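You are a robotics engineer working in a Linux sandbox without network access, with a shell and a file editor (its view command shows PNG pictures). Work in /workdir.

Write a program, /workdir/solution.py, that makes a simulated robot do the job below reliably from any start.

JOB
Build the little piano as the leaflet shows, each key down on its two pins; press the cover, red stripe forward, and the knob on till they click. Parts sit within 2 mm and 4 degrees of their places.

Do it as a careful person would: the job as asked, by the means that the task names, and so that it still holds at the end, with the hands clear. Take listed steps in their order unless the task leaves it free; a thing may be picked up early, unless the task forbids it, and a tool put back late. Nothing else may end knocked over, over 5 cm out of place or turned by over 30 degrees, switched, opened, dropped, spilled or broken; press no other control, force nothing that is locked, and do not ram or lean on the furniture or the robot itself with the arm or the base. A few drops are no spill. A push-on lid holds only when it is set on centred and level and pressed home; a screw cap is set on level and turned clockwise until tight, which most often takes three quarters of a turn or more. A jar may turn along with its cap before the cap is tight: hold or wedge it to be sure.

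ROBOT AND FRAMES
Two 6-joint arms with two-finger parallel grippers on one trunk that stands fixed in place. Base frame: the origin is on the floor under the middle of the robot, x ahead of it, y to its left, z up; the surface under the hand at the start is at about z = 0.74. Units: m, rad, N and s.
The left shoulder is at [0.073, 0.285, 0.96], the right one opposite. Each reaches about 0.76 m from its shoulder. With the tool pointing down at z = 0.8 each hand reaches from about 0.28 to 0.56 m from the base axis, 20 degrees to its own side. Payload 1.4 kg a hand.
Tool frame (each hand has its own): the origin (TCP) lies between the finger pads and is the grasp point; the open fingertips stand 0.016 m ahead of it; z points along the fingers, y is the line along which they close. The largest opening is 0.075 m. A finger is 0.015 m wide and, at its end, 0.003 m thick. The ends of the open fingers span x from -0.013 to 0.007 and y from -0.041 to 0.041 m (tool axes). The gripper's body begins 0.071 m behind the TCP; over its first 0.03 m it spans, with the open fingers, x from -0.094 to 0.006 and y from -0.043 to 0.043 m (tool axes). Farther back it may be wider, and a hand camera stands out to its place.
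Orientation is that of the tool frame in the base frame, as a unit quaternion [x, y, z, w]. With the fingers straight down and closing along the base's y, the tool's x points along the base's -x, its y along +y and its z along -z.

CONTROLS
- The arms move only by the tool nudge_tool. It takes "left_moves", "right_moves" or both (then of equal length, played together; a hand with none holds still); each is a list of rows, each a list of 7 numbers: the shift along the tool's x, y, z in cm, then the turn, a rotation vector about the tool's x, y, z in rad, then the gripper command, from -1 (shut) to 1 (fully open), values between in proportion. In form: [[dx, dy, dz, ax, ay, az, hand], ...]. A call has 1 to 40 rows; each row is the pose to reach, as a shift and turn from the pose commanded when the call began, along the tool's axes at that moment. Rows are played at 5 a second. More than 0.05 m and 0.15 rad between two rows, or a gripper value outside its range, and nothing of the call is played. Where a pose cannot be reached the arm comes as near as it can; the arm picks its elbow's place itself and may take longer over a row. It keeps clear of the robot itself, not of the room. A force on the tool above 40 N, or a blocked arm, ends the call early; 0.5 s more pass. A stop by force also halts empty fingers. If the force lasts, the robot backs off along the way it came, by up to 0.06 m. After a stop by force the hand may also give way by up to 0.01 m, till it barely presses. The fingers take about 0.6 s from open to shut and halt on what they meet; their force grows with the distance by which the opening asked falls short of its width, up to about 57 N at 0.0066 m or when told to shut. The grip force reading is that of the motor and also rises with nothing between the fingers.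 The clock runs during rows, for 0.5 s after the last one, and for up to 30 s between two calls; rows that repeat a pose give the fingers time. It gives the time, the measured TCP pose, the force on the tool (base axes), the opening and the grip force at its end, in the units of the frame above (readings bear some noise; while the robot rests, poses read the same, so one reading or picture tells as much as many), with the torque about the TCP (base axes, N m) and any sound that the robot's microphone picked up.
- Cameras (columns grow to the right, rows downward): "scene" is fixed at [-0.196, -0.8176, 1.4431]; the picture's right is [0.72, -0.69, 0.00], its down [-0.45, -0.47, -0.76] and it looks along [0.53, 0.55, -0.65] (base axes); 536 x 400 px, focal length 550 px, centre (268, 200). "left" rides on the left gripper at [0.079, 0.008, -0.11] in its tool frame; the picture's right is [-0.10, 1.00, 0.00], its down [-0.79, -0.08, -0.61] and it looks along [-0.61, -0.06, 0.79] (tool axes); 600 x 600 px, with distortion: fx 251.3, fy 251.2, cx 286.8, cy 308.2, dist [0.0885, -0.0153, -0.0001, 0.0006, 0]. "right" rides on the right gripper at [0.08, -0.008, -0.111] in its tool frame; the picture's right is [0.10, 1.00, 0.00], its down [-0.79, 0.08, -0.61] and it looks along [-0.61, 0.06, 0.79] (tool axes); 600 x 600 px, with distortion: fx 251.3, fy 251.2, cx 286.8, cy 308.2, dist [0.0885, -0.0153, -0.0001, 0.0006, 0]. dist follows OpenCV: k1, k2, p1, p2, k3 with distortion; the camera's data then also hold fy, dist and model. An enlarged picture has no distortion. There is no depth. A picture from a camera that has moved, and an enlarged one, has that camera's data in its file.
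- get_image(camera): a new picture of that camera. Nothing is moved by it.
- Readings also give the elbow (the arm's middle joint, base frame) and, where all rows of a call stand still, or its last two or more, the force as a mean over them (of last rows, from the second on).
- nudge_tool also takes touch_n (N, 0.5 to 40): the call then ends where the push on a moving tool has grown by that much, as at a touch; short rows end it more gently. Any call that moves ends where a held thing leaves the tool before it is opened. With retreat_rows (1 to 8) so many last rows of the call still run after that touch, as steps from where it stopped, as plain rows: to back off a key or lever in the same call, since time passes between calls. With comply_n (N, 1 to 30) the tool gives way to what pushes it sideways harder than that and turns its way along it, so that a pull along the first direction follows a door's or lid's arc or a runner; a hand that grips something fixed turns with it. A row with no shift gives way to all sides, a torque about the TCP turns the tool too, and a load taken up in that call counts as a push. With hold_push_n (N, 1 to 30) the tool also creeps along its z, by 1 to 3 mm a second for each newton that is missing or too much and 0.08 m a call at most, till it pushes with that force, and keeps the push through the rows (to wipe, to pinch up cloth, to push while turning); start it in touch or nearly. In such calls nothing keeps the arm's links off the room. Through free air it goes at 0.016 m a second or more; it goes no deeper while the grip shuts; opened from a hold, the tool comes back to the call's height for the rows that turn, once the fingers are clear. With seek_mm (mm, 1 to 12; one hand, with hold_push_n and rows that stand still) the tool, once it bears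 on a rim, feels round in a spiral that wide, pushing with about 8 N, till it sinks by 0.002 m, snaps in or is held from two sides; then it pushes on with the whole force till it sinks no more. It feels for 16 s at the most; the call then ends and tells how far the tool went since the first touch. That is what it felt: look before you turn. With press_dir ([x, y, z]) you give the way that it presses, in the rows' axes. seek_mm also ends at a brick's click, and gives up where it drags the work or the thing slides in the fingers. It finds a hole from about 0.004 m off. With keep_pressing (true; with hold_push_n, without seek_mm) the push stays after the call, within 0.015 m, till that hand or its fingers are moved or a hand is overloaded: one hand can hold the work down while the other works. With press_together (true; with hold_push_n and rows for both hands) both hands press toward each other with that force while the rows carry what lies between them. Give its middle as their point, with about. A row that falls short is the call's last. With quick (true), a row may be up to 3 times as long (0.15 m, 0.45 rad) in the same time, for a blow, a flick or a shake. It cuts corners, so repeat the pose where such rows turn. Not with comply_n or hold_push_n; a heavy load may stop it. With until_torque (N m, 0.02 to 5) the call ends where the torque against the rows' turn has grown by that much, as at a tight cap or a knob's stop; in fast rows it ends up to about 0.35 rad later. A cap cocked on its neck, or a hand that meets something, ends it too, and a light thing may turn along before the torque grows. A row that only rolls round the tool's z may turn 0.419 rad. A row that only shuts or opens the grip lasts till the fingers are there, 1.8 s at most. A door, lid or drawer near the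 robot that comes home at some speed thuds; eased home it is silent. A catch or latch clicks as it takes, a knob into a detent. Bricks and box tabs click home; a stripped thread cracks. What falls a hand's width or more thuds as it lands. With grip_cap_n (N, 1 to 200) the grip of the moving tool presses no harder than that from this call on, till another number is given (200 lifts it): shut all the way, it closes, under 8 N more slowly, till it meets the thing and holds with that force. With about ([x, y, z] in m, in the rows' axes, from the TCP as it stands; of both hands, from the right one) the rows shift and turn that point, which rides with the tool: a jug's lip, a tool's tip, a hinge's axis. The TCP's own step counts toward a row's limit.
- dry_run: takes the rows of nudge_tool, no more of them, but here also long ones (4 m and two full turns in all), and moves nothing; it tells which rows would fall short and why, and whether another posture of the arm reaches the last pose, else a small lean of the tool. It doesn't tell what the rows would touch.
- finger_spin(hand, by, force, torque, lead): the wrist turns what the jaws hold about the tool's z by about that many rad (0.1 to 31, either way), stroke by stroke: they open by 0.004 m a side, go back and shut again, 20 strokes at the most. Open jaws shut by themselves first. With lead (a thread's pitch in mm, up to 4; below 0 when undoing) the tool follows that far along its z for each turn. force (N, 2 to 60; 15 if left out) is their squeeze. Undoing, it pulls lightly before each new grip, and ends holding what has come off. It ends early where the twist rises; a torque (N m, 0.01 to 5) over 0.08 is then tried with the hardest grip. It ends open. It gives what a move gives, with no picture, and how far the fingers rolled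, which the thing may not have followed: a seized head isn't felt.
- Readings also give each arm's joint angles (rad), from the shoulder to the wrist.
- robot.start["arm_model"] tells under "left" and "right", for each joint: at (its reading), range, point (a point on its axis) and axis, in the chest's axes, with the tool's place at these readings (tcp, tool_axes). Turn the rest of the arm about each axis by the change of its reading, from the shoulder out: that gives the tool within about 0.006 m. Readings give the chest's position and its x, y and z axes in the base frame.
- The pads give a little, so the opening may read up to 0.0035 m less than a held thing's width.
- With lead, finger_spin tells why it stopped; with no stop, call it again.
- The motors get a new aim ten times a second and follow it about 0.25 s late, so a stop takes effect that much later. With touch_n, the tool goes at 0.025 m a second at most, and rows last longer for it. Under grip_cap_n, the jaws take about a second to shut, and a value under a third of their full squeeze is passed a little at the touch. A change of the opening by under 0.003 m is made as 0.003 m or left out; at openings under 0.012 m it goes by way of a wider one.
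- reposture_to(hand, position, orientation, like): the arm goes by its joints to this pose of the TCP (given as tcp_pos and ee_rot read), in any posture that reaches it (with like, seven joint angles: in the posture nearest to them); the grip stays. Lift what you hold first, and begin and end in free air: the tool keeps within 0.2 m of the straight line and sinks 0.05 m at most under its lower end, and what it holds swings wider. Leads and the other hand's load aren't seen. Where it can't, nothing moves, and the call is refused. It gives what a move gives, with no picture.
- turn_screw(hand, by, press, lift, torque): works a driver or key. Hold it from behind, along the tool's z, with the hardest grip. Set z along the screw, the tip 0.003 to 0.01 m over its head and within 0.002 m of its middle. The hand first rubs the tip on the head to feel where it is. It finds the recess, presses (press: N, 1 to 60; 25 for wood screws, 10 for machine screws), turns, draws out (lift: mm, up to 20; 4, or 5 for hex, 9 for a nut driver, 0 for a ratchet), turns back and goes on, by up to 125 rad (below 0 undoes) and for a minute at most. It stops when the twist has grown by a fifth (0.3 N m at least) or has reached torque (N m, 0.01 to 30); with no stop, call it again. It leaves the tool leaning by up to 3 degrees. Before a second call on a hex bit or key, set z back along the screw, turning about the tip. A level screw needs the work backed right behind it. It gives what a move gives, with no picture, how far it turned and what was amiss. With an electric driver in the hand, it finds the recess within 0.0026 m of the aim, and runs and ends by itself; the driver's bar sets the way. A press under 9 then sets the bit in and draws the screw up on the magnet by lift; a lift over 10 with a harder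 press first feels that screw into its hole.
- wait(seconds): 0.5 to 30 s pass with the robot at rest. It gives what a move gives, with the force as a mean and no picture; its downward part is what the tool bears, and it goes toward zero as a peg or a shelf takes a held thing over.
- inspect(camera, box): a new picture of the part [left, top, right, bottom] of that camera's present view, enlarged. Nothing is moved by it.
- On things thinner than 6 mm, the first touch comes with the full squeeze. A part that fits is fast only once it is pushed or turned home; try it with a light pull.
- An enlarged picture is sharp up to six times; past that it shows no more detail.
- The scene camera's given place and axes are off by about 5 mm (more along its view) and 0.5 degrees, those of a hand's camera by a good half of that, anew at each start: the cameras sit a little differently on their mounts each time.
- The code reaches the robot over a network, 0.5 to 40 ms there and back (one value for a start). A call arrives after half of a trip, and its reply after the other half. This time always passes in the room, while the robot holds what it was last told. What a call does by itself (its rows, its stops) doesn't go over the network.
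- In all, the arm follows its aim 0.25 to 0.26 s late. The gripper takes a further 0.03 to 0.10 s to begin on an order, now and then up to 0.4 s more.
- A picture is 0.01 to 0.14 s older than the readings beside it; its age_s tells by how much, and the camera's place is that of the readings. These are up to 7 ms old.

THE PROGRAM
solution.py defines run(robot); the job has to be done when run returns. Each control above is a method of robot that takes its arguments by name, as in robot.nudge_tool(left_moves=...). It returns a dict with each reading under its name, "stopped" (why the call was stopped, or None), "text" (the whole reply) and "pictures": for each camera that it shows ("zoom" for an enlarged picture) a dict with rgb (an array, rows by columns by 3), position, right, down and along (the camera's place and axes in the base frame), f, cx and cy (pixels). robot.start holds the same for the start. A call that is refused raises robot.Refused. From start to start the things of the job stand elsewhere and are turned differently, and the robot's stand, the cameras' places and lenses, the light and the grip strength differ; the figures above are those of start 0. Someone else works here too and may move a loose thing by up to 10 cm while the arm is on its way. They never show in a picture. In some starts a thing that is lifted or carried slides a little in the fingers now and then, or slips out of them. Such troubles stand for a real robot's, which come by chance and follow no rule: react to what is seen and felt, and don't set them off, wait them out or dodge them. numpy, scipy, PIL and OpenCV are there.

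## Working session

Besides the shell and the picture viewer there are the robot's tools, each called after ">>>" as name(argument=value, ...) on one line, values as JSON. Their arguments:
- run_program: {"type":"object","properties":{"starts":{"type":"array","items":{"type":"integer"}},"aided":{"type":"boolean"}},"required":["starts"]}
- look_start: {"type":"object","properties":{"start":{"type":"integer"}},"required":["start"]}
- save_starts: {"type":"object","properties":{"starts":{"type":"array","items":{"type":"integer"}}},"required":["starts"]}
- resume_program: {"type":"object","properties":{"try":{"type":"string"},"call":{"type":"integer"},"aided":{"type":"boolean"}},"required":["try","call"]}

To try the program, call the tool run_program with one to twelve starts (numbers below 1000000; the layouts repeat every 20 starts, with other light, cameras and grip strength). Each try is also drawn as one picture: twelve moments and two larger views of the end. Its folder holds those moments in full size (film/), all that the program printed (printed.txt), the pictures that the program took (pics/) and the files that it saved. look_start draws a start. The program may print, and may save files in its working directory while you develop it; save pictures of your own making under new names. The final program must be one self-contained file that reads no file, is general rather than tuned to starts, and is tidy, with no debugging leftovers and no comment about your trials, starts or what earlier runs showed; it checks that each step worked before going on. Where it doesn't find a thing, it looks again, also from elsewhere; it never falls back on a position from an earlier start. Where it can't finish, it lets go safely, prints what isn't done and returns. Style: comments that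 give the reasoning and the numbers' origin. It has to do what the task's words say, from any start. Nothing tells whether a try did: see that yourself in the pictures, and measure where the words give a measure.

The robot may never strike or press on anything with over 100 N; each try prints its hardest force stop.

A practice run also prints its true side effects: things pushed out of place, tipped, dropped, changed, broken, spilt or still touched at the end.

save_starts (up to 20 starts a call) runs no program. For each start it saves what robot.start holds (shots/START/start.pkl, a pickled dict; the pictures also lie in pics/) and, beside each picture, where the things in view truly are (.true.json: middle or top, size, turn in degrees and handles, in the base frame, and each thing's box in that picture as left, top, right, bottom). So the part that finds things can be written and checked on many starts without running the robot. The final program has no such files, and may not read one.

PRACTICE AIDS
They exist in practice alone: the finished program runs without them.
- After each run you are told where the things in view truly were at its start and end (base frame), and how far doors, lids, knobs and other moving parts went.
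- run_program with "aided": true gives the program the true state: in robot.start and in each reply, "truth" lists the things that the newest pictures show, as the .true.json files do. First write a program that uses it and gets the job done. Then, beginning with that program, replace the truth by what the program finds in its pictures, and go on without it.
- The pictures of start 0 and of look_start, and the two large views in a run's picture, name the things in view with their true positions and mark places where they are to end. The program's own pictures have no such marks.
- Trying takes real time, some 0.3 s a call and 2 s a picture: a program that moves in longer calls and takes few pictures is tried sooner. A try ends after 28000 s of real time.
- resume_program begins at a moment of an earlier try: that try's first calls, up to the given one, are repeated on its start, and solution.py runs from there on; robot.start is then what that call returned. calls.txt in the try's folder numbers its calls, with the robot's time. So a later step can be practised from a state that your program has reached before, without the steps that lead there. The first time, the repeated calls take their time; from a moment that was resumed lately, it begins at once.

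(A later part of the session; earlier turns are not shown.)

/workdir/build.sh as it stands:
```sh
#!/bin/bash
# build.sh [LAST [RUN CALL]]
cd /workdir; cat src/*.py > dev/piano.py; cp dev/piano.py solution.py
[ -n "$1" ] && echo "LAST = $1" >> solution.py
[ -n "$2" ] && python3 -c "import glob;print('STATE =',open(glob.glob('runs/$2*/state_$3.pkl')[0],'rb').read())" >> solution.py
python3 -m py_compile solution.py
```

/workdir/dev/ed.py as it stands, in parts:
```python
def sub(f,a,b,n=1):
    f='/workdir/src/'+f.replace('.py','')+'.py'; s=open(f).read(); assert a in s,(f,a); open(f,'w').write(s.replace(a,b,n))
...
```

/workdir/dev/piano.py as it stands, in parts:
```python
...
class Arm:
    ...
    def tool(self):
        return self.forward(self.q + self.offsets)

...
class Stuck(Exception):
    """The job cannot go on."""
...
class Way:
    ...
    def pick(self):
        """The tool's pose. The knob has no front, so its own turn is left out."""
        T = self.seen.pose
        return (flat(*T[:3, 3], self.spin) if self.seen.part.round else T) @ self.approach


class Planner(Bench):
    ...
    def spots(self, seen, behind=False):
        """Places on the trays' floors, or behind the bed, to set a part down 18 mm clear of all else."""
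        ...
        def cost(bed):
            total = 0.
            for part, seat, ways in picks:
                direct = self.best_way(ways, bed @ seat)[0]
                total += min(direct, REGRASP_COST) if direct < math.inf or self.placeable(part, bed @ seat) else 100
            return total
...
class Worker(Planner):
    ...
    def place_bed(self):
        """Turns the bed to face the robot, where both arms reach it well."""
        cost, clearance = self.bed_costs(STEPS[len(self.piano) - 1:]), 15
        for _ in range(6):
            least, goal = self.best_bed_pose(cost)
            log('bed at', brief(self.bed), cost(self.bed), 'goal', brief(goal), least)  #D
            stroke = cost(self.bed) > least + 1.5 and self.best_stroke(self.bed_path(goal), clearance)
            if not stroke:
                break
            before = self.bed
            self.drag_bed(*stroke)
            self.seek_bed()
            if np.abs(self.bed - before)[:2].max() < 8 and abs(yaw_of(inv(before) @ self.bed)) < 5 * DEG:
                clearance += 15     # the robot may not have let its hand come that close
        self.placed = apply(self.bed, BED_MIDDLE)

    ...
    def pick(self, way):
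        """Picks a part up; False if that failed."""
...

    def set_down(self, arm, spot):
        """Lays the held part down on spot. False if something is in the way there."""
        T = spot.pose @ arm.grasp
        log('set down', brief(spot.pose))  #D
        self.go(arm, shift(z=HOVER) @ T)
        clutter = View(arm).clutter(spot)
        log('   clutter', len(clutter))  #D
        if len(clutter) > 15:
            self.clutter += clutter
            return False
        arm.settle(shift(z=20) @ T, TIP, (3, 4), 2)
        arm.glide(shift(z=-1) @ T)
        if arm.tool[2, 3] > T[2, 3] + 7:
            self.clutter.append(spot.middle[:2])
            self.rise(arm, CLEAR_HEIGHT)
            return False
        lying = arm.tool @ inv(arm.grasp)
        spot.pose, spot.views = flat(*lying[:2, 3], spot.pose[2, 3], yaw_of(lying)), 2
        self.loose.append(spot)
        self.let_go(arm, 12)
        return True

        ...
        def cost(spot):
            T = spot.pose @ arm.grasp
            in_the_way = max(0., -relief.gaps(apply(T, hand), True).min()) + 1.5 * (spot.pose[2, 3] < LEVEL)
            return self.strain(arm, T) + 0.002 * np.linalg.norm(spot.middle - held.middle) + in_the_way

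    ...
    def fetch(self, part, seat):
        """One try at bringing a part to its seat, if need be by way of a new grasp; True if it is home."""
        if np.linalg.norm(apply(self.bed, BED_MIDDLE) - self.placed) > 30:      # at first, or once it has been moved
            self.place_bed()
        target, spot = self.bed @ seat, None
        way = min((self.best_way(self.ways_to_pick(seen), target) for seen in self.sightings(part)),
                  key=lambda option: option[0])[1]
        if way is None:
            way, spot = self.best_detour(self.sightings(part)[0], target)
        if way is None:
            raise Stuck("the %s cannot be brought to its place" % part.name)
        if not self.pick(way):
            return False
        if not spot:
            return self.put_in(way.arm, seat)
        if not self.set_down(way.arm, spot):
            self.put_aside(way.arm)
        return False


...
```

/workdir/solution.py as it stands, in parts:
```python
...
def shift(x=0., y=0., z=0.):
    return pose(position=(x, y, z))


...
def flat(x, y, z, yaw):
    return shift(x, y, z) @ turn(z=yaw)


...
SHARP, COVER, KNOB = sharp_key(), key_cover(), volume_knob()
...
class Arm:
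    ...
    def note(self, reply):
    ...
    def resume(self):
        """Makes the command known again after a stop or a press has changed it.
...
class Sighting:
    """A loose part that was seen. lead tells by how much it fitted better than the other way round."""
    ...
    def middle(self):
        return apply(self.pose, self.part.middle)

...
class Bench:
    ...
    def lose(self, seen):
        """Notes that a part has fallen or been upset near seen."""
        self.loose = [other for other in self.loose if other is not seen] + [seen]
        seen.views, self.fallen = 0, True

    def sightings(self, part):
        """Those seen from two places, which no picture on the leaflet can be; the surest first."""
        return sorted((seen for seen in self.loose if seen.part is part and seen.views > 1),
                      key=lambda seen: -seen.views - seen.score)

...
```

```bash
cd /workdir; cat src/h_plan.py; cat dev/x70.py; cat dev/ed.py
```

```text
# ----------------------------------------------------------------------------------------
# Choosing grasps, and a place for the bed
# ----------------------------------------------------------------------------------------

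FINGERTIP = 16.
HOVER = 55.                 # from this far above a grasp the camera sees the whole part
PITCHES = np.array([0, 10, -10, 20, -20, 28]) * DEG
SLANTS = np.array([0, 6, -6, 11, -11, 16, -16]) * DEG
REGRASP_COST = 6.
# Corners of the hand's bulk in the tool frame: fingers' backs, body and camera.
BULK = np.array([(x, side * y, z) for x, y, z in ((-60, 50, -60), (6, 50, -60), (-94, 43, -71), (105, 30, -100))
                 for side in (-1, 1)])


def grasp_pose(hold, heading, pitch, slant=0.):
    """The tool's pose with its fingertips at hold. Pitch leans it along heading, slant across."""
    return flat(*hold, heading) @ turn(x=slant) @ turn(y=math.pi - pitch) @ shift(z=-FINGERTIP)


def grasp_on(part, backward, pitch, slant=0.):
    """The fingers close across the part, and the camera rides over one end of it.

    A key is put in with the camera over its front. The cover is held off its middle, which
    brings its near end into the picture.
    """
    hold = part.hold - (18 * part.long_axis * (-1) ** backward if part is COVER else 0)
    return grasp_pose(hold, part.heading + math.pi * backward, pitch, slant)


def pin_shape():
    pins = Shape(9.)
    for part, seat in STEPS:
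        for (x, y, z), height in zip(apply(seat, part.holes), part.pins):
            pins.add(drum(x, y, 2, 0, z + height, 4), WHITE, edges="none")
    return pins


def hand_points(opening):
    """Points on the outlines of the fingers and on the near side of the hand's bulk."""
    fingers = [apply(P, shape.edges[::5, :3]) for shape, P in gripper(opening)[:2]]
    return np.vstack([*fingers, BULK, HAND_HULL[:6], [(x, y, -59) for x in (-94, -45, 7) for y in range(-66, 67, 22)]])


class Relief:
    """The height of the table and of the things on it, in cells of 2 mm."""

    CORNER, CELLS = np.array([50, -700]), np.array([350, 700])

    def __init__(self, things):
        x, y = (low + 1 + 2. * np.arange(n) for low, n in zip(self.CORNER, self.CELLS))
        eye, grid = shift(z=1e5) @ turn(x=math.pi), np.stack(np.meshgrid(x, -y, [1e5 - LEVEL]), -1)
        depth = cast([(shape, inv(eye) @ P) for shape, P in things], grid.reshape(-1, 3))[0]
        self.height = np.maximum(1e5 - depth, TABLE).reshape(grid.shape[:2])
        self.grown = cv2.dilate(self.height, np.ones((3, 3)))

    def gaps(self, points, grown=False):
        """How far points are above it; grown widens each thing by one cell."""
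        x, y = np.moveaxis(np.clip((points[..., :2] - self.CORNER) / 2, 0, self.CELLS - 1).astype(int), -1, 0)
        return points[..., 2] - (self.grown if grown else self.height)[y, x]


class Way:
    """A way to pick a part up. The more the hand leans, the more it costs."""

    def __init__(self, arm, seen, backward, pitch, slant, spin):
        self.arm, self.seen, self.slant, self.spin = arm, seen, slant, spin
        self.cost = (pitch / 0.3) ** 2 + (slant / 0.2) ** 2
        self.grasp = grasp_on(seen.part, backward, pitch)
        self.approach = grasp_on(seen.part, backward, pitch, slant)
        self.note = '%s back%d pitch%d slant%d cost%.1f' % (arm.side, backward, round(pitch / DEG), round(slant / DEG), self.cost)  #D

    @property
    def pick(self):
        """The tool's pose. The knob has no front, so its own turn is left out."""
        T = self.seen.pose
        return (flat(*T[:3, 3], self.spin) if self.seen.part.round else T) @ self.approach


class Planner(Bench):
    @property
    def known(self):
        return self.obstacles + [(seen.part.shape, seen.pose) for seen in self.loose if seen.views > 1]

    def relief(self):
        return Relief(self.known + [(pin_shape(), self.bed)])

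    def strain(self, arm, T):
        """A cost for working at T and just above it; infinite if that is out of reach."""
        # The leaflet stands behind the farthest things, and leans back by a quarter of its height.
        bulk = apply(T, BULK)
        if (bulk[:, 0] > self.far + 0.25 * (bulk[:, 2] - LEVEL)).any():
            return math.inf
        margin = arm.margin(T)
        if margin > 0.1:
            margin = min(margin, arm.margin(shift(z=HOVER) @ T) + 0.1)
        stretch = max(0., arm.solve(T)[1] - 485)        # a nearly straight arm lands badly
        return max(0., 0.8 - margin) ** 2 * 2 + (stretch / 12) ** 2 if margin > 0.1 else math.inf

    def ways_to_pick(self, seen, any_end=False):
        part, ways = seen.part, []
        for arm in self.arms:
            if np.linalg.norm((seen.middle - arm.base)[:2]) > 720:
                continue
            bearing = math.atan2(*(seen.middle - arm.base)[1::-1])
            for backward in (0, 1) if any_end or part is COVER else (0,):
                for pitch in PITCHES:
                    options = []
                    for slant in SLANTS:
                        way = Way(arm, seen, backward, pitch, slant, bearing - 90 * DEG)
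                        if all(way.cost < other.cost for other in options):
                            way.cost += self.strain(arm, way.pick) + 10 * (arm.clearance(way.pick) < seen.refused + 4)
                            options.append(way)
                    ways += [way for way in sorted(options, key=lambda way: way.cost)[:1] if way.cost < math.inf]
        return sorted(ways, key=lambda way: way.cost)

    def best_way(self, ways, target):
        """The cheapest of ways that also reaches target with the part, as (cost, way)."""
        best = math.inf, None
        for way in ways:
            if way.cost >= best[0]:
                break
            T = target @ way.grasp
            stretch = max(0., way.arm.solve(shift(z=20) @ T)[1] - 470)      # the pins call for more care than a pick
            cost = way.cost + self.strain(way.arm, T) + (stretch / 20) ** 2
            if cost < best[0]:
                best = cost, way
        return best

    def placeable(self, part, target):
        return any(self.strain(arm, target @ grasp_on(part, backward, pitch)) < math.inf
                   for pitch in PITCHES for arm in self.arms for backward in range(1 + (part is COVER)))

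    def finger_room(self, seen):
        """The gap beside a part where it is gripped, up to 30 mm."""
        part, gaps = seen.part, [30.]
        for other in self.loose:
            if other is not seen and other.views > 1:
                points = apply(inv(seen.pose) @ other.pose, other.part.outline) - part.hold
                gaps += list(np.abs(points[np.abs(points @ part.long_axis) < 35] @ part.short_axis) - part.width / 2)
        return min(gaps)

    def spots(self, seen, behind=False):
        """Places on the trays' floors, or behind the bed, to set a part down 18 mm clear of all else."""
        part, floors = seen.part, [(floor, LEVEL) for floor in self.floors]
        if behind:
            floors.append((ConvexHull(apply(self.bed, box(-130, 100, 110, 160, 0, 0))[:, :2]), TABLE))
        others = [other.outline for other in self.loose if other is not seen and other.views > 1]
        taken = cKDTree(np.vstack(others + [apply(self.bed, BED_OUTLINE)[:, :2]] + self.clutter))
        for floor, z in floors:
            step, heading = 12 if behind else 25, 0. if z == LEVEL else yaw_of(self.bed)
            xs, ys = (np.arange(low + 10, high, step) for low, high in zip(floor.min_bound, floor.max_bound))
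            for x, y, yaw in product(xs, ys, heading + np.arange(12) * 30 * DEG):
                spot = Sighting(part, flat(x, y, z, yaw) @ shift(-part.middle[0], -part.middle[1]), 1.)
                points = spot.outline
                if ((points @ floor.equations[:, :2].T + floor.equations[:, 2]).max() < 5
                        and taken.query(points)[0].min() > 18):
                    yield spot

    def best_detour(self, seen, target):
        """For a part that no grasp brings to target: a way to pick it up, and a spot from which one does."""
        ways, best = self.ways_to_pick(seen, any_end=True), (math.inf, None, None)
        for spot in self.spots(seen):
            cost, way = self.best_way(ways, spot.pose)
            cost += 0.002 * np.linalg.norm(spot.middle - seen.middle)
            if cost < best[0]:
                best = min(best, (cost + self.best_way(self.ways_to_pick(spot), target)[0], way, spot),
                           key=lambda option: option[0])
        return best[1:]

    def crowding(self, bed):
        """How far the bed at this pose would reach into the trays, which end up to 30 mm beyond the parts."""
        points = np.vstack([apply(seen.pose, seen.part.outline) for seen in self.loose if seen.views > 1])
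        points = apply(inv(bed), points)
        gaps = np.maximum(BED.corners.min(0) - points, points - BED.corners.max(0))[:, :2].max(1)
        return max(0., 34 - gaps.min())

    def bed_costs(self, steps):
        """A function that tells how hard steps would be with the bed at a given pose."""
        spare = {part: self.sightings(part) for part, _ in steps}
        picks = [(part, seat, self.ways_to_pick(spare[part].pop(0))) for part, seat in steps if spare[part]]

        def cost(bed):
            total = 0.
            for part, seat, ways in picks:
                direct = self.best_way(ways, bed @ seat)[0]
                total += min(direct, REGRASP_COST) if direct < math.inf or self.placeable(part, bed @ seat) else 100
            return total
        return cost

    def best_bed_pose(self, cost):
        """Where to put the bed: facing the robot, and no nearer to the table's edge than things lie now."""
        middle = apply(self.bed, BED_MIDDLE)
        options = []
        for yaw in np.arange(-120, -59, 10) * DEG:
            nearest = self.near - apply(turn(z=yaw), BED.corners - BED_MIDDLE)[:, 0].min() + 10
            for x in np.arange(max(nearest, 280), max(nearest, middle[0]) + 20, 30):
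                for y in middle[1] + np.array([0, -15, 15, -30, 30, -45, 45]):
                    T = flat(x, y, self.bed[2, 3], yaw) @ shift(*-BED_MIDDLE)
                    distance = np.linalg.norm(middle[:2] - (x, y))
                    options.append((0.4 * self.crowding(T) + 0.003 * distance + (yaw + 90 * DEG) ** 2, T))
        best = math.inf, None
        for effort, T in sorted(options, key=lambda option: option[0]):
            if effort < min(best[0], 4):
                best = min(best, (effort + cost(T), T), key=lambda option: option[0])
        return best


import json, numpy as np
from PIL import Image
import piano as P
from piano import *
class R:
    Refused=Exception
w=restore(Builder, Counted(R()), open('../runs/073_start300117/state_652.pkl','rb').read())
left=w.arms[0]
print('floors',[f.points[f.vertices].round().tolist() for f in w.floors], w.far, w.near)
# the cover as it lay at the end of the failed try
seen=w.sightings(COVER)[0]
print('was', brief(seen.pose), seen.middle)
seen.pose=flat(408,280,744,yaw_of(seen.pose)+(-153+90)*DEG)@shift(-COVER.middle[0],-COVER.middle[1])
target=w.bed@STEPS[13][1]
print('direct', w.best_way(w.ways_to_pick(seen),target))
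import time
for clutter in ([],[np.array([400,200.]),np.array([420,240.]),np.array([400,290.])]):
    w.clutter=clutter; t=time.time()
    way,spot=w.best_detour(seen,target)
    print(len(list(w.spots(seen))), way and way.note, spot and brief(spot.pose), time.time()-t)
# pose in the hand
for n in (745,752,758,765):
    d=json.load(open(f'../runs/072_start300117/pics/{n}_left.json')); d['rgb']=np.array(Image.open(f'../runs/072_start300117/pics/{n}_left.png').convert('RGB'))
    pic=Picture(d); cam=pose(np.array([d['right'],d['down'],d['along']]).T,1000*np.array(d['position']))
    hand=[(s,inv(left.mount)@Q) for s,Q in gripper(40)]
    best=None
    for place in (-45,-20,0,20,45):
      for h in headings(COVER):
        g=Hold(COVER,place,0.,h).grasp
        guess=inv(left.mount)@inv(g)
        f=Fit([pic],COVER.body,guess,[15,5,8,.15,.15,.05],hand,WIDE,apply(g,(0,0,10)),guess)
        if best is None or f.score>best[0].score: best=f,g,place,h
    f,g,place,h=best
    print(n,round(f.score,2),place,round(h,2),brief(inv(g)@inv(left.mount@f.pose)), 'cam',d['position'], 'cover', brief(cam@f.pose))
def sub(f,a,b,n=1):
    f='/workdir/src/'+f.replace('.py','')+'.py'; s=open(f).read(); assert a in s,(f,a); open(f,'w').write(s.replace(a,b,n))
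def between(f,a,b,new):
    f='/workdir/src/'+f.replace('.py','')+'.py'; s=open(f).read(); i=s.index(a); j=s.index(b,i) if b else len(s); open(f,'w').write(s[:i]+new+s[j:])
```

```bash
cd /workdir/dev; cat > e74.py <<'EOF'
from ed import *
sub('i_work','''    def set_down(self, arm, spot):
        """Lays the held part down on spot. False if something is in the way there."""''','''    def set_down(self, arm, spot, slack=7.):
        """Lays the held part down on spot. False if something is seen there, or met more than slack above it."""''')
sub('i_work','if arm.tool[2, 3] > T[2, 3] + 7:','if arm.tool[2, 3] > T[2, 3] + slack:')
sub('i_work','''        for _ in range(6):
            spot = min(self.spots(held, behind=True), key=cost, default=None)
            if spot and cost(spot) < 12 and self.set_down(arm, spot):
                return spot
''','''        for n in range(7):
            spot = min(self.spots(held, behind=True), key=cost, default=None)
            if not spot or cost(spot) > 12:
                self.clutter = []       # some of it may be false alarms, and each spot is looked at anyway
            elif self.set_down(arm, spot, min(7 + 4 * n, 15)):      # a part that keeps touching early hangs low
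                return spot
''')
sub('i_work','''        if way is None:
            raise Stuck("the %s cannot be brought to its place" % part.name)
        if not self.pick(way):
''','''        if way is None and not self.clutter:
            raise Stuck("the %s cannot be brought to its place" % part.name)
        if way is None:
            self.clutter = []           # the spots that were given up get a second look
        if way is None or not self.pick(way):
''')
EOF
PYTHONPATH=. python3 e74.py; cd ..; cat src/y_dev.py src/z_run.py; sed -n '640,800p' runs/072_start300117/calls.txt | cut -c1-150
```

```text
import io, os  #D
class Counted:  #D
    def __init__(self, robot, calls=0): self.robot, self.calls = robot, calls  #D
    def __getattr__(self, name):  #D
        f = getattr(self.robot, name)  #D
        if name in ('start', 'Refused'): return f  #D
        def call(**k): self.calls += 1; return f(**k)  #D
        return call  #D
SHARED = [BED, *WHITES, SHARP, COVER, KNOB] + [p.shape for p in (*WHITES, SHARP, COVER, KNOB)]  #D
class Saver(pickle.Pickler):  #D
    def persistent_id(self, o): return 'robot' if isinstance(o, Counted) else next((i for i, s in enumerate(SHARED) if s is o), None)  #D
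def checkpoint(w, tag):  #D
    robot = w.arms[0].robot  #D
    state = {**w.__dict__, 'arms': [{**a.__dict__, 'partner': None, 'reply': {k: v for k, v in a.reply.items() if k != 'pictures'}} for a in w.arms], 'loose': [s.__dict__ for s in w.loose]}  #D
    with open('state_%d.pkl' % robot.calls, 'wb') as f: Saver(f).dump((robot.calls, state))  #D
    log('CHECKPOINT', robot.calls, tag)  #D
def restore(cls, robot, data):  #D
    u = pickle.Unpickler(io.BytesIO(data)); u.persistent_load = lambda i: robot if i == 'robot' else SHARED[i]  #D
    robot.calls, state = u.load()  #D
    def make(c, d): o = c.__new__(c); o.__dict__.update(d); return o  #D
    return make(cls, {'clutter': [], 'phantoms': [], 'fallen': False, 'placed': apply(state['bed'], BED_MIDDLE), 'random': np.random.default_rng(0), **state, 'arms': [make(Arm, {'clicks': 0, 'gripped': 0., **a}) for a in state['arms']], 'loose': [make(Sighting, {'rim': 0., 'prised': 0, 'refused': -math.inf, **s}) for s in state['loose']]})  #D
STATE, LAST = None, 15  #D
def run(robot):
    robot = Counted(robot)
    worker = restore(Builder, robot, STATE) if STATE else Builder(robot)
    worker.arms[0].partner, worker.arms[1].partner = worker.arms[::-1]
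    try:
        try:
            if worker.bed is None:
                worker.calibrate()
                worker.take_stock()
                checkpoint(worker, 'stock')
            for part, seat in STEPS[len(worker.piano) - 1:LAST]:
                checkpoint(worker, part.name)
                worker.add(part, seat)
            print('built')
        except Stuck as e:
            print(e, len(worker.piano) - 1)
            log('STUCK', e)
        worker.withdraw()
    finally:
        pickle.dump(KEPT, open('kept.pkl', 'wb'))
640 1084.1 s reposture_to
641 1084.8 s reposture_to
642 1086.5 s nudge_tool
643 1087.4 s nudge_tool
644 1088.9 s nudge_tool
645 1089.8 s nudge_tool
646 1093.0 s nudge_tool
647 1093.0 s get_image
648 1095.9 s nudge_tool
649 1095.9 s get_image
650 1100.9 s nudge_tool
651 1100.9 s get_image
652 1104.0 s nudge_tool
653 1104.0 s get_image
654 1107.3 s nudge_tool
655 1107.3 s get_image
656 1118.0 s nudge_tool
657 1118.0 s get_image
658 1120.9 s nudge_tool
659 1121.0 s get_image
660 1125.9 s nudge_tool
661 1125.9 s get_image
662 1128.8 s nudge_tool
663 1128.8 s get_image
664 1132.2 s nudge_tool
665 1132.2 s get_image
666 1145.7 s nudge_tool
667 1147.2 s nudge_tool
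668 1151.1 s nudge_tool
669 1155.0 s nudge_tool
670 1157.7 s nudge_tool
671 1159.2 s nudge_tool
672 1160.7 s nudge_tool
673 1163.4 s nudge_tool
674 1165.1 s nudge_tool
675 1173.7 s nudge_tool
676 1176.6 s nudge_tool
677 1178.3 s nudge_tool
678 1181.0 s nudge_tool
679 1182.9 s nudge_tool
680 1186.6 s nudge_tool
681 1188.1 s nudge_tool
682 1189.6 s nudge_tool
683 1191.2 s nudge_tool
684 1194.5 s nudge_tool
685 1200.4 s nudge_tool
686 1203.1 s nudge_tool
687 1203.1 s get_image
688 1207.0 s nudge_tool
689 1210.9 s nudge_tool
690 1213.8 s nudge_tool
691 1215.6 s nudge_tool
692 1216.9 s nudge_tool
693 1218.8 s nudge_tool
694 1218.8 s get_image
695 1222.7 s nudge_tool
696 1225.6 s nudge_tool
697 1227.3 s nudge_tool
698 1228.8 s nudge_tool
699 1230.0 s nudge_tool
700 1230.1 s get_image
701 1234.0 s nudge_tool
702 1237.3 s nudge_tool
703 1239.0 s nudge_tool
704 1240.3 s nudge_tool
705 1242.9 s nudge_tool
706 1242.9 s get_image
707 1246.8 s nudge_tool
708 1249.9 s nudge_tool
709 1251.4 s nudge_tool
710 1253.9 s nudge_tool
711 1255.7 s nudge_tool
712 1256.8 s nudge_tool
713 1259.5 s nudge_tool
714 1260.8 s nudge_tool
```

```bash
cd /workdir; sed -n '520,642p' runs/072_start300117/calls.txt | cut -c1-150 | paste - - - ; ls runs/072_start300117/pics | grep png | tail -60 | tr '\n' ' '; ls runs/073_start300117 | tr '\n' ' '; wc -l runs/073_start300117/calls.txt
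```

```text
520 890.8 s nudge_tool	521 893.5 s nudge_tool	522 893.6 s get_image
523 893.6 s inspect	524 898.0 s nudge_tool	525 898.0 s get_image
526 898.0 s inspect	527 901.2 s nudge_tool	528 901.2 s get_image
529 901.2 s inspect	530 903.0 s nudge_tool	531 905.5 s nudge_tool
532 907.0 s nudge_tool	533 909.5 s nudge_tool	534 911.4 s nudge_tool
535 912.4 s nudge_tool	536 914.9 s nudge_tool	537 916.4 s nudge_tool
538 916.4 s get_image	539 916.4 s inspect	540 920.5 s nudge_tool
541 920.5 s get_image	542 920.5 s inspect	543 923.0 s nudge_tool
544 924.5 s nudge_tool	545 926.9 s nudge_tool	546 928.2 s nudge_tool
547 930.5 s nudge_tool	548 930.5 s get_image	549 930.5 s inspect
550 934.9 s nudge_tool	551 934.9 s get_image	552 934.9 s inspect
553 937.9 s nudge_tool	554 937.9 s get_image	555 938.0 s inspect
556 939.8 s nudge_tool	557 942.3 s nudge_tool	558 943.8 s nudge_tool
559 944.7 s nudge_tool	560 948.6 s nudge_tool	561 951.5 s nudge_tool
562 953.4 s nudge_tool	563 954.4 s nudge_tool	564 957.3 s nudge_tool
565 958.8 s nudge_tool	566 958.8 s get_image	567 958.8 s inspect
568 962.9 s nudge_tool	569 962.9 s get_image	570 963.0 s inspect
571 965.7 s nudge_tool	572 967.2 s nudge_tool	573 969.5 s nudge_tool
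574 970.8 s nudge_tool	575 974.0 s nudge_tool	576 974.0 s get_image
577 974.0 s inspect	578 978.4 s nudge_tool	579 978.4 s get_image
580 978.5 s inspect	581 982.7 s nudge_tool	582 986.6 s nudge_tool
583 990.6 s nudge_tool	584 994.5 s nudge_tool	585 994.5 s get_image
586 994.5 s inspect	587 997.6 s nudge_tool	588 997.6 s get_image
589 997.6 s inspect	590 999.5 s nudge_tool	591 1002.0 s nudge_tool
592 1003.5 s nudge_tool	593 1006.2 s nudge_tool	594 1008.1 s nudge_tool
595 1009.0 s nudge_tool	596 1011.0 s nudge_tool	597 1012.5 s nudge_tool
598 1012.5 s get_image	599 1012.5 s inspect	600 1016.5 s nudge_tool
601 1016.5 s get_image	602 1016.6 s inspect	603 1019.1 s nudge_tool
604 1020.6 s nudge_tool	605 1022.9 s nudge_tool	606 1024.2 s nudge_tool
607 1026.3 s nudge_tool	608 1026.4 s get_image	609 1026.4 s inspect
610 1031.1 s nudge_tool	611 1035.0 s nudge_tool	612 1035.0 s get_image
613 1035.0 s inspect	614 1038.5 s nudge_tool	615 1038.5 s get_image
616 1038.5 s inspect	617 1040.4 s nudge_tool	618 1042.9 s nudge_tool
619 1044.4 s nudge_tool	620 1047.3 s nudge_tool	621 1049.2 s nudge_tool
622 1050.1 s nudge_tool	623 1054.8 s nudge_tool	624 1056.5 s nudge_tool
625 1056.5 s get_image	626 1056.6 s inspect	627 1060.6 s nudge_tool
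628 1064.5 s nudge_tool	629 1064.5 s get_image	630 1064.5 s inspect
631 1066.7 s nudge_tool	632 1068.4 s nudge_tool	633 1072.4 s nudge_tool
634 1074.5 s nudge_tool	635 1076.2 s nudge_tool	636 1077.5 s nudge_tool
637 1079.8 s nudge_tool	638 1081.1 s nudge_tool	639 1083.4 s nudge_tool
640 1084.1 s reposture_to	641 1084.8 s reposture_to	642 1086.5 s nudge_tool
564_right.png 565_zoom.png 567_right.png 568_zoom.png 574_right.png 575_zoom.png 578_right.png 579_zoom.png 581_right.png 582_zoom.png 591_right.png 592_zoom.png 594_right.png 595_zoom.png 601_right.png 602_zoom.png 604_right.png 605_zoom.png 607_right.png 608_zoom.png 620_right.png 621_zoom.png 623_right.png 624_zoom.png 630_right.png 631_zoom.png 633_right.png 634_zoom.png 639_right.png 640_zoom.png 642_right.png 643_zoom.png 653_right.png 654_zoom.png 656_right.png 657_zoom.png 663_right.png 664_zoom.png 667_right.png 668_zoom.png 670_right.png 671_zoom.png 681_right.png 682_zoom.png 685_right.png 686_zoom.png 703_right.png 705_right.png 707_right.png 709_right.png 711_right.png 714_right.png 716_right.png 718_right.png 720_right.png 722_right.png 745_left.png 752_left.png 758_left.png 765_left.png calls.txt film film.png kept.pkl log.txt pics printed.txt solution.py state_133.pkl state_210.pkl state_245.pkl state_283.pkl state_317.pkl state_351.pkl state_403.pkl state_436.pkl state_471.pkl state_506.pkl state_545.pkl state_577.pkl state_617.pkl state_652.pkl state_707.pkl 751 runs/073_start300117/calls.txt
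```

```bash
cd /workdir; cat src/e_arm.py; cat src/g_bench.py
```

```text
# ----------------------------------------------------------------------------------------
# The arms
# ----------------------------------------------------------------------------------------

# Link lengths and joint ranges as robot.start["arm_model"] gives them. Both arms are counted
# alike here: joint 1 is the bearing of the arm's plane, joint 6 is 0 with the camera inward.
SHOULDER_OUT, UPPER_ARM, FOREARM, ELBOW_OUT, WRIST = 20., 264., 245., 60.1, 74.
HAND = (43.8, 0., 166.3)
LOW = np.array([-2.5, -1.53, 0.04, -1.53, -1.53, -2.05])
HIGH = np.array([2.5, 2.05, 3.05, 1.53, 1.53, 2.05])
FORE = math.hypot(FOREARM, ELBOW_OUT)
# The hand cameras' design places in the tool frame.
MOUNT = {"left": twist([80.05, 7.8, -111.5, -28.45 * DEG, -31.38 * DEG, 91.75 * DEG]),
         "right": twist([80.05, -7.8, -111.5, -30.58 * DEG, -27.75 * DEG, 81.07 * DEG])}
FULL_OPENING = 75.
CLEAR_HEIGHT = LEVEL + 100      # for the TCP: a held part then passes 15 mm over the finished piano
# How far each joint's command can move before the joint follows (rad), from its lag in slow moves.
DEAD_BAND = np.array([8, 24, 12, 12, 11, 11]) * 1e-3
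SIDEWAYS = np.array([1, 0, 0, 0, -1, 1])        # joints that a lift does not move; so signed, they cancel
# The robot keeps these outmost points of a hand off its platform and its shoulder's column.
# Points and limits were fitted to the answers of dry_run, and hold within about 15 mm.
HAND_HULL = np.array([(x, side * y, z) for x, y, z in ((-108, 52, -56), (-16, 74, -89), (103, 0, -119), (0, 35, 5))
                      for side in (-1, 1)])
PLATFORM_FRONT, PLATFORM_TOP, COLUMN_RADIUS, COLUMN_TOP = 150., 870., 43., 1046.


class Slipped(Exception):
    """The held part has left the fingers."""


class Arm:
    def __init__(self, robot, side):
        self.robot, self.side, self.partner = robot, side, None
        start, model = robot.start, robot.start["arm_model"][side]
        chest = 1000 * np.array(start["chest position"])
        self.base = chest + 1000 * np.array([*model["point"][0][:2], model["point"][1][2]])
        self.offsets = np.zeros(6)          # true joint angles less the motors' readings
        self.mount = MOUNT[side].copy()
        self.sag = np.zeros(6)              # what the commands need beyond the dead bands
        self.grip = 1.
        self.part = self.grasp = None       # what it holds, and the tool's pose in that part's frame
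        self.gripped = 0.                   # the opening at which it took hold
        self.clicks, self.halted = 0, False
        self.note(start)
        self.command = self.read.copy()

    # -- kinematics

    def forward(self, q):
        return (shift(*self.base) @ turn(z=q[0]) @ shift(SHOULDER_OUT) @ turn(y=q[1])
                @ shift(z=UPPER_ARM) @ turn(y=q[2]) @ shift(-ELBOW_OUT, 0, FOREARM) @ turn(y=q[3])
                @ shift(z=WRIST) @ turn(x=-q[4]) @ turn(z=q[5]) @ shift(*HAND))

    def solve(self, T):
        """Joint angles (elbow up) for a tool pose, and the shoulder's distance from joint 4."""
        x, z = T[:3, 0], T[:3, 2]
        wrist = T[:3, 3] - HAND[0] * x - HAND[2] * z - self.base
        q1 = math.atan2(wrist[1], wrist[0])
        c, s = math.cos(q1), math.sin(q1)
        lean = math.atan2(c * z[0] + s * z[1], z[2]) % (2 * math.pi)
        out = math.hypot(wrist[0], wrist[1]) - WRIST * math.sin(lean) - SHOULDER_OUT
        up = wrist[2] - WRIST * math.cos(lean)
        span = math.hypot(out, up)
        L = min(max(span, 20.), UPPER_ARM + FORE - 1e-3)
        q2 = math.atan2(out, up) - math.acos((UPPER_ARM ** 2 + L * L - FORE ** 2) / (2 * UPPER_ARM * L))
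        q3 = (math.acos((L * L - UPPER_ARM ** 2 - FORE ** 2) / (2 * UPPER_ARM * FORE))
              + math.atan2(ELBOW_OUT, FOREARM))
        q5 = math.asin(min(1., max(-1., c * z[1] - s * z[0])))
        u = (c * math.cos(lean), s * math.cos(lean), -math.sin(lean))
        y = T[:3, 1]
        q6 = math.atan2(-(y[0] * u[0] + y[1] * u[1] + y[2] * u[2]), x[0] * u[0] + x[1] * u[1] + x[2] * u[2])
        return np.array([q1, q2, q3, lean - q2 - q3, q5, q6]), span

    def joints(self, T):
        """The motor angles that truly bring the tool to T."""
        return self.solve(T)[0] - self.offsets

    def clearance(self, T):
        """The gap between the hand at T and the robot's own body."""
        x, y, z = apply(T, HAND_HULL).T
        column = np.maximum(np.hypot(x - self.base[0], y - self.base[1]) - COLUMN_RADIUS, z - COLUMN_TOP)
        return min(column.min(), np.maximum(x - PLATFORM_FRONT, z - PLATFORM_TOP).min())

    def margin(self, T):
        """How much room the arm has to spare at T: 1 is plenty, below 0 is out of reach."""
        q, span = self.solve(T)
        q = q - self.offsets
        to_stop = min((q - LOW).min(), (HIGH - q).min())
        # The arm is straight at a span of 516 mm; 0.06 rad are kept for the joints' sag and dead band.
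        return min((510 - span) / 45, (to_stop - 0.06) / 0.2, (self.clearance(T) + 20) / 45)

    def viewpoint(self, point, distance, roll=0., slant=0., least_lean=0.):
        """A pose within reach that has point in the middle of the picture's free half.

        The tool leans outward as little as it can; roll turns the picture and slant looks from
        one side. None if there is no such pose.
        """
        bearing = math.atan2(point[1] - self.base[1], point[0] - self.base[0])
        sight = self.mount[:3, 3] + distance * unit([-0.25, 0, 1])
        for lean in np.arange(least_lean, 1., 0.07):
            T = (flat(*point, bearing) @ turn(y=math.pi - lean) @ turn(x=slant) @ turn(z=roll)
                 @ shift(*-sight))
            if self.margin(T) > 0.3:
                return T
        return None

    # -- readings

    def note(self, reply):
        side = self.side
        self.read = pose(Rotation.from_quat(reply[side + "_ee_rot"]).as_matrix(),
                         1000 * np.array(reply[side + "_tcp_pos"]))
        self.q = self.solve(self.read)[0]
        self.width = 1000 * reply[side + "_grip_width"]
        self.reply = reply
        return reply

    @property
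    def tool(self):
        return self.forward(self.q + self.offsets)

    @property
    def camera(self):
        return self.tool @ self.mount

    @property
    def load(self):
        return [(self.part.shape, self.tool @ inv(self.grasp))] if self.part else []

    def picture(self):
        return Picture(self.robot.get_image(camera=self.side)["pictures"][self.side])

    def enlarged(self, window):
        reply = self.robot.inspect(camera=self.side, box=[int(v) for v in window])
        return Picture(reply["pictures"]["zoom"])

    # -- moves

    def play(self, path, **options):
        """Runs through a list of motor angles; steps are divided to keep within a row's 50 mm and 0.15 rad."""
        poses, q0 = [self.command], self.solve(self.command)[0]
        for q in np.clip(path, LOW, HIGH):
            step = untwist(inv(poses[-1]) @ self.forward(q))
            rows = math.ceil(max(np.linalg.norm(step[:3]) / 44, np.linalg.norm(step[3:]) / 0.135, 0.5))
            poses += [self.forward(q0 + (q - q0) * (i + 1) / rows) for i in range(rows)]
            q0 = q
        for i in range(1, len(poses), 40):
            rows = [[*map(float, untwist(inv(self.command) @ T) * [.1, .1, .1, 1, 1, 1]), self.grip]
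                    for T in poses[i:i + 40]]
            reply = self.note(self.robot.nudge_tool(**{self.side + "_moves": rows}, **options))
            self.command = poses[i:i + 40][-1]
            if 'short' in reply['text'] or reply['stopped'] or reply.get('heard'): log('PLAY', self.side, reply['stopped'], reply.get('heard'), self.width, [l[-90:] for l in reply['text'].split('\n') if 'short' in l])  #D
            self.clicks += "snap" in str(reply.get("heard")) or "click" in str(reply.get("heard"))
            self.halted = bool(reply["stopped"]) or "out of reach" in reply["text"]
            if self.halted or "hold_push_n" in options:
                self.resume()
                self.partner.note(self.reply)       # a stop resets the commands of both arms
                log('   partner', self.partner.side, brief(inv(self.partner.command) @ self.partner.read))  #D
                self.partner.resume()
            if self.part and self.width < self.gripped - 4:
                raise Slipped
            if self.halted:
                break

    def move(self, T, step=40.):
        """Goes to T by the joints, but never below the straight line; step is a row's length."""
        q0, q1 = self.solve(self.command)[0], self.joints(T)
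        A, B = self.forward(q0), self.forward(q1)
        rows = math.ceil(max(1.1 * np.linalg.norm(B[:3, 3] - A[:3, 3]) / step,
                             np.abs(q1 - q0).max() / 0.11, 1))
        path = []
        for t in np.arange(1, rows + 1) / rows:
            P = self.forward(q0 + t * (q1 - q0))
            P[2, 3] = max(P[2, 3], A[2, 3] + t * (B[2, 3] - A[2, 3]))
            path.append(self.solve(P)[0])
        self.play(path + [q1])

    def land(self, T, rise=14.):
        """Comes down onto T from a little above it.

        The joints stick and slip, so that small corrections fail. Arriving slowly, each joint
        from the same side every time, brings the tool within about a millimetre, and what is
        left over is learnt for the next landing.
        """
        q = self.joints(T)
        up = self.joints(shift(z=rise) @ T) - q
        side = np.where(SIDEWAYS, SIDEWAYS, np.sign(up))
        way = side * np.maximum(np.abs(up), 0.014)
        end = q + self.sag - side * DEAD_BAND
        path = [end + way + 2 * side * DEAD_BAND] * 3
        path += [end + way * np.where(SIDEWAYS, max(0, 1.5 * t - 0.5), t) for t in np.linspace(1, 0, 13)]
        self.play(path + [end])
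        if not self.halted:
            self.sag = np.clip(self.sag + 0.6 * (q - self.q), -0.03, 0.03)

    def settle(self, T, points, tolerance, tries=5):
        """Lands on T until the readings put the tool's points within tolerance (sideways, in height)."""
        for _ in range(tries):
            self.land(T)
            errors = apply(self.tool, points) - apply(T, points)
            log('   land', errors.ravel(), self.sag * 1e3, round(self.solve(T)[1]))  #D
            aside, above = np.linalg.norm(errors[:, :2], axis=1).max(), errors[:, 2].mean()
            if self.halted or aside < tolerance[0] and abs(above) < tolerance[1]:
                break

    def glide(self, T, step=2.):
        """Goes straight on to T; each joint that has to move is led by its dead band."""
        q, start = self.joints(T), self.tool
        moving = np.abs(q - self.q) > 0.003
        held, lead = self.solve(self.command)[0], self.sag + np.sign(q - self.q) * DEAD_BAND
        way = untwist(inv(start) @ T)
        rows = math.ceil(max(2, np.linalg.norm(way[:3]) / step, np.linalg.norm(way[3:]) / 0.025))
        path = [np.where(moving, self.joints(blend(start, T, i / rows)) + lead, held) for i in range(rows + 1)]
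        self.play(path + path[-1:])

    def jaws(self, opening):
        self.grip = float(np.clip(2 * opening / FULL_OPENING - 1, -1, 1))
        self.play([self.solve(self.command)[0]] * 4)

    def take(self, part, grasp):
        """Shuts the fingers on a part; False if there is nothing between them."""
        self.jaws(0)
        self.part, self.grasp, self.gripped = part if self.width > 6 else None, grasp, self.width
        return self.part is not None

    def press(self, force, **options):
        """Pushes straight down with force for four seconds."""
        down = [float(v) for v in -self.tool[2, :3]]
        self.play([self.solve(self.command)[0]] * 20, hold_push_n=force, press_dir=down, **options)

    def resume(self):
        """Makes the command known again after a stop or a press has changed it.

        Close to the robot's body, the pose where the arm stands may be refused.
        """
        self.command = self.read.copy()
        for T in (self.read, shift(20, 0, 20) @ self.read, shift(60, 0, 40) @ self.read):
            with suppress(self.robot.Refused):
                self.note(self.robot.reposture_to(
                    hand=self.side, position=[float(v) for v in T[:3, 3] / 1000],
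                    orientation=[float(v) for v in Rotation.from_matrix(T[:3, :3]).as_quat()],
                    like=[float(v) for v in self.reply[self.side + "_joint angles"]]))
                self.command = T
                return


# ----------------------------------------------------------------------------------------
# Learning the robot's errors and where things lie
# ----------------------------------------------------------------------------------------

class Stuck(Exception):
    """The job cannot go on."""


class Bench:
    """The two arms and what is known of the table."""

    def __init__(self, robot):
        self.arms = left, right = Arm(robot, "left"), Arm(robot, "right")
        left.partner, right.partner = right, left
        self.bed = None                     # its pose in the base frame
        self.placed = np.zeros(3)           # where its middle was left for the work
        self.piano = [(BED, np.eye(4))]     # the bed and the parts that are on it
        self.loose = []                     # sightings
        self.random = np.random.default_rng(0)      # so that a try that has failed is not just repeated
        self.fallen = False                 # whether the part in work may lie any way up
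        self.clutter = []                   # points on the trays where something unknown lies
        self.phantoms = []                  # where that part seemed to lie, but the fingers met nothing
        self.floors = []                    # outlines that are known to lie within a tray
        self.near, self.far = 0., math.inf  # x of the table's edge, and x beyond which the leaflet may stand

    @property
    def obstacles(self):
        return [(shape, self.bed @ P) for shape, P in self.piano]

    # -- getting about

    def other(self, arm):
        return self.arms[arm is self.arms[0]]

    def rise(self, arm, height):
        """Lifts the tool straight up to height, or as far as it can go."""
        T = arm.tool
        lifts = [dz for dz in np.linspace(height - T[2, 3], 0, 6) if dz > 3 and arm.margin(shift(z=dz) @ T) > 0]
        if lifts:
            arm.move(shift(z=lifts[0]) @ T, 20.)

    def park(self, arm):
        rest = shift(260, math.copysign(430, arm.base[1]), 980) @ turn(y=math.pi)       # high and to its own side
        if np.linalg.norm(arm.tool[:3, 3] - rest[:3, 3]) > 50:
            self.rise(arm, CLEAR_HEIGHT)
            arm.move(rest)

    def go(self, arm, T):
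        """Brings arm to T, over everything on the table, with the other arm out of the way."""
        self.park(self.other(arm))
        if np.linalg.norm((arm.tool - T)[:2, 3]) > 25:
            self.rise(arm, CLEAR_HEIGHT)
        arm.move(T)

    def look_at(self, point, distance=350., roll=0., slant=0., least_lean=0., arms=None):
        """A view of point from the nearer arm that can give one, or None."""
        for arm in sorted(arms or self.arms, key=lambda arm: np.linalg.norm(arm.base[:2] - point[:2])):
            T = arm.viewpoint((*point[:2], LEVEL + 10), distance, roll, slant, least_lean)
            if T is not None:
                self.go(arm, T)
                return View(arm)
        return None

    # -- the bed

    def seek_bed(self):
        """Looks for the bed where it was last, and then all over the room between the arms."""
        points = [(400, -30), (330, -150), (330, 100), (480, -150), (480, 100)]
        if self.bed is not None:
            points.insert(0, self.bed[:2, 3])
        for roll in (0., 0.7):
            for point in points:
                view = self.look_at(np.array(point), roll=roll)
                fit = view and view.find_bed(self.piano, point, 200, view.arm.load)
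                if fit:
                    self.bed = fit.pose
                    return
        raise Stuck("the key bed is not to be found")

    def fit_fingers(self, arm, close_ups):
        """The camera's true place on the hand, from the fingers' outlines. It is off by some mm."""
        guess, body = inv(MOUNT[arm.side]), gripper(arm.width)
        fits = [Fit(close_ups, body[:2], guess, [3, 3, 3, .005, .005, .005], [(PALM, guess)], (7, 5, 3, 2, 2),
                    MOUNT[arm.side][:3, 3], guess @ shift(dx, dy)) for dx in (-5, 0, 5) for dy in (-2, 2)]
        fit = max(fits, key=lambda fit: fit.shares.sum())
        log('fingers', arm.side, fit.shares * 100, brief(MOUNT[arm.side] @ fit.pose))  #D
        return inv(fit.pose)

    def bed_views(self, arm):
        """Motor angles with the bed's pose in the camera, from postures that differ in every joint."""
        views, close_ups = [], []
        for distance, roll, slant, lean in ((330, 0, 0, 0), (260, 0.8, 0.25, 0), (260, -0.8, -0.25, 0),
                                            (300, 0, 0, 0.5), (230, -1.2, 0, 0), (230, 1.2, 0, 0)):
            middle = apply(self.bed, BED_MIDDLE)
            view = self.look_at(middle, distance, roll, slant, lean, [arm])
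            fit = view and view.find_bed(self.piano, middle, 130)
            if fit:
                views.append((arm.q.copy(), fit.seen))
                self.bed = fit.pose
            if view and len(close_ups) < 4:
                close_ups.append(arm.enlarged((190, 230, 390, 430)))
            log('bed view', arm.side, fit and fit.score)  #D
        return views, self.fit_fingers(arm, close_ups)

    def bed_unmoved(self, arm, q, seen):
        """Whether the bed still lies as it was seen from the motor angles q. One posture repeats within 3 mm."""
        tool = arm.forward(q + arm.offsets)
        before = tool @ arm.mount @ seen
        self.go(arm, tool)
        fit = View(arm).find_bed(self.piano, apply(before, BED_MIDDLE), 130)
        log('unmoved', fit and brief(inv(before) @ fit.pose))  #D
        return bool(fit) and np.linalg.norm(apply(fit.pose, BED_OUTLINE) - apply(before, BED_OUTLINE), axis=1).max() < 6

    def calibrate(self):
        """Finds each joint's offset, such that all views of the bed agree on one level pose.

        The readings are up to 6 degrees off; afterwards the views agree within about a millimetre.
        A move of the bed between the two arms' views would pass for an offset of a shoulder, so
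        the first view is repeated at the end.
        """
        for _ in range(4):
            self.seek_bed()
            views, mounts = zip(*[self.bed_views(arm) for arm in self.arms])
            if min(map(len, views)) < 4 or not self.bed_unmoved(self.arms[0], *views[0][0]):
                continue

            def mount(x, k):        # the fingers tell the turn less well than the place
                return mounts[k] @ shift(z=150) @ twist(x[10 + 12 * k:16 + 12 * k]) @ shift(z=-150)

            def misfits(x):
                bed = inv(flat(x[0], x[1], LEVEL + x[3], x[2]))
                return np.array([untwist(bed @ arm.forward(q + x[4 + 12 * k:10 + 12 * k]) @ mount(x, k) @ seen)
                                 for k, arm in enumerate(self.arms) for q, seen in views[k]])

            spread = np.r_[1., ([0.04] * 6 + [0.5] * 3 + [0.006] * 3) * 2]
            x = least_squares(lambda x: np.r_[x[3:] / spread, (misfits(x) / [1.2, 1.2, 1, .004, .004, .004]).ravel()],
                              np.r_[self.bed[:2, 3], yaw_of(self.bed), np.zeros(25)], loss="soft_l1", x_scale="jac").x
            errors = np.linalg.norm(misfits(x)[:, :3], axis=1)
            log('calibrated', errors, x[3], x[4:10] * 1e3, x[16:22] * 1e3)  #D
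            if np.sort(errors)[-2] < 4.5:
                for k, arm in enumerate(self.arms):
                    arm.offsets, arm.mount = x[4 + 12 * k:10 + 12 * k], mount(x, k)
                self.bed = flat(x[0], x[1], LEVEL + x[3], x[2])
                return
        raise Stuck("the views of the key bed do not agree")

    # -- the loose parts

    def enter(self, seen):
        """Notes a sighting. One at the same place from another view confirms it."""
        for old in self.loose:
            if old.part is seen.part and np.linalg.norm(old.middle - seen.middle) < 8:
                self.loose.remove(old)
                seen.views += old.views
                if seen.part is SHARP:
                    seen.lead += math.copysign(old.lead, old.pose[:3, 1] @ seen.pose[:3, 1])
                    if seen.lead < 0:
                        seen.pose, seen.lead = old.pose, -seen.lead
                break
        self.loose.append(seen)

    def lose(self, seen):
        """Notes that a part has fallen or been upset near seen."""
        self.loose = [other for other in self.loose if other is not seen] + [seen]
        seen.views, self.fallen = 0, True

    def sightings(self, part):
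        """Those seen from two places, which no picture on the leaflet can be; the surest first."""
        return sorted((seen for seen in self.loose if seen.part is part and seen.views > 1),
                      key=lambda seen: -seen.views - seen.score)

    def missing(self, parts):
        return [part for part in set(parts) if len(self.sightings(part)) < parts.count(part)]

    def survey(self, point, wanted, **viewpoint):
        view = self.look_at(np.array(point), **viewpoint)
        if view:
            found = view.loose_parts(point, 210, wanted, self.obstacles)
            log('survey', np.array(point), viewpoint, *['%s%d/%d' % (s.part.name, 100 * s.score, 100 * s.lead) for s in found])  #D
            keep('survey', view, [view.picture], point)  #D
            for seen in found:
                self.enter(seen)

    @property
    def table(self):
        """Points from which all of the table within reach is seen."""
        return [np.array([x, self.bed[1, 3] + dy]) for dy in (-300, 300, 0, -450, 450) for x in (320, 480)]

    def seek(self, parts, places):
        """Looks over places, from one side after the other, till parts are found lying upright."""
        for viewpoint in ({}, dict(roll=1.2, distance=320.), dict(roll=-1.2, distance=320.),
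                          dict(roll=0.7, slant=0.2, distance=300.)):
            for point in places:
                if self.missing(parts):
                    self.survey(point, self.missing(parts), **viewpoint)
            for seen in [seen for seen in self.loose if seen.views == 1]:
                if seen in self.loose and seen.part in self.missing(parts):
                    self.survey(seen.middle[:2], self.missing(parts), **{**viewpoint, "distance": 280.})
        return not self.missing(parts)

    def take_stock(self):
        """Finds all parts. The trays lie about 0.3 m to either side of the bed."""
        x, y, _ = apply(self.bed, BED_MIDDLE)
        parts = [part for part, _ in STEPS]
        trays = [(x + dx, y + dy) for dy in (290, -300) for dx in (-50, 50)]
        if not self.seek(parts, trays) and not self.seek(parts, self.table):
            raise Stuck("not found: " + ", ".join(part.name for part in self.missing(parts)))
        self.loose = [seen for part in set(parts) for seen in self.sightings(part)[:parts.count(part)]]
        points = np.vstack([seen.outline for seen in self.loose])
        self.floors = [ConvexHull(side) for side in (points[points[:, 1] > y], points[points[:, 1] < y]) if len(side)]
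        self.near = min(apply(self.bed, BED.corners)[:, 0].min(), points[:, 0].min() - 25)
        self.far = max([x + 180] + [seen.middle[0] + 45 for seen in self.loose])
```

```bash
cd /workdir; ./build.sh 15 073 652; cat >> solution.py <<'EOF'
_restore = restore
def restore(cls, robot, data):
    w = _restore(cls, robot, data)
    for a in w.arms:
        a.note(robot.start); a.resume(); a.grip = 1.
    seen = w.sightings(COVER)[0]
    w.loose.remove(seen)
    arm = min(w.arms, key=lambda a: np.linalg.norm(a.tool[:2, 3] - seen.middle[:2]))
    w.lose(Sighting(COVER, flat(*arm.tool[:2, 3], 800, 0) @ shift(*-COVER.middle), 0.))
    return w
EOF
python3 -m py_compile solution.py
```

```text
(no output)
```

>>> resume_program(try="072_start300117", call=644)

```text
start 300117: the program ran to its end; ended at 1468 s after 176 calls; force stops 0; side effects: none; picture: runs/074_start300117/film.png
truly, at the start (base frame, m): key bed middle [0.362, -0.031, 0.765], turned 84.0 degrees; c note key middle [0.363, 0.244, 0.752], turned -4.0 degrees; sharp key middle [0.462, -0.248, 0.758], turned -88.0 degrees; d note key middle [0.571, 0.232, 0.752], turned -2.0 degrees; sharp key middle [0.462, -0.294, 0.758], turned -91.0 degrees; e note key middle [0.311, 0.247, 0.752], turned -2.0 degrees; f note key middle [0.467, 0.238, 0.752], turned -1.0 degrees; sharp key middle [0.463, -0.34, 0.758], turned -90.0 degrees; g note key middle [0.417, 0.23, 0.752], turned 170.0 degrees; sharp key middle [0.462, -0.386, 0.758], turned -92.0 degrees; a note key middle [0.519, 0.235, 0.752], turned -4.0 degrees; sharp key middle [0.462, -0.432, 0.758], turned -89.0 degrees; b note key middle [0.315, -0.32, 0.752], turned 179.0 degrees; top c note key middle [0.367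, -0.32, 0.752], turned -179.0 degrees; key cover middle [0.575, -0.34, 0.754], turned -90.0 degrees; volume knob middle [0.448, 0.364, 0.753], turned -93.0 degrees
truly, at the end (base frame, m): key bed middle [0.37, -0.023, 0.765], turned -91.0 degrees; c note key middle [0.365, 0.044, 0.767], turned -91.0 degrees; sharp key middle [0.387, -0.089, 0.773], turned -91.0 degrees; d note key middle [0.365, 0.02, 0.767], turned -91.0 degrees; sharp key middle [0.388, -0.036, 0.773], turned -91.0 degrees; e note key middle [0.364, -0.003, 0.767], turned -91.0 degrees; f note key middle [0.364, -0.027, 0.767], turned -91.0 degrees; sharp key middle [0.389, 0.005, 0.773], turned -91.0 degrees; g note key middle [0.363, -0.05, 0.767], turned -91.0 degrees; sharp key middle [0.389, 0.033, 0.773], turned -91.0 degrees; a note key middle [0.362, -0.074, 0.767], turned -91.0 degrees; sharp key middle [0.387, -0.063, 0.773], turned -91.0 degrees; b note key middle [0.362, -0.097, 0.767], turned -91.0 degrees; top c note key middle [0.361, -0.121, 0.767], turned -91.0 degrees; key cover middle [0.441, -0.04, 0.788], turned -91.0 degrees; volume knob middle [0.354, 0.079, 0.788], turned -106.0 degrees
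built
```

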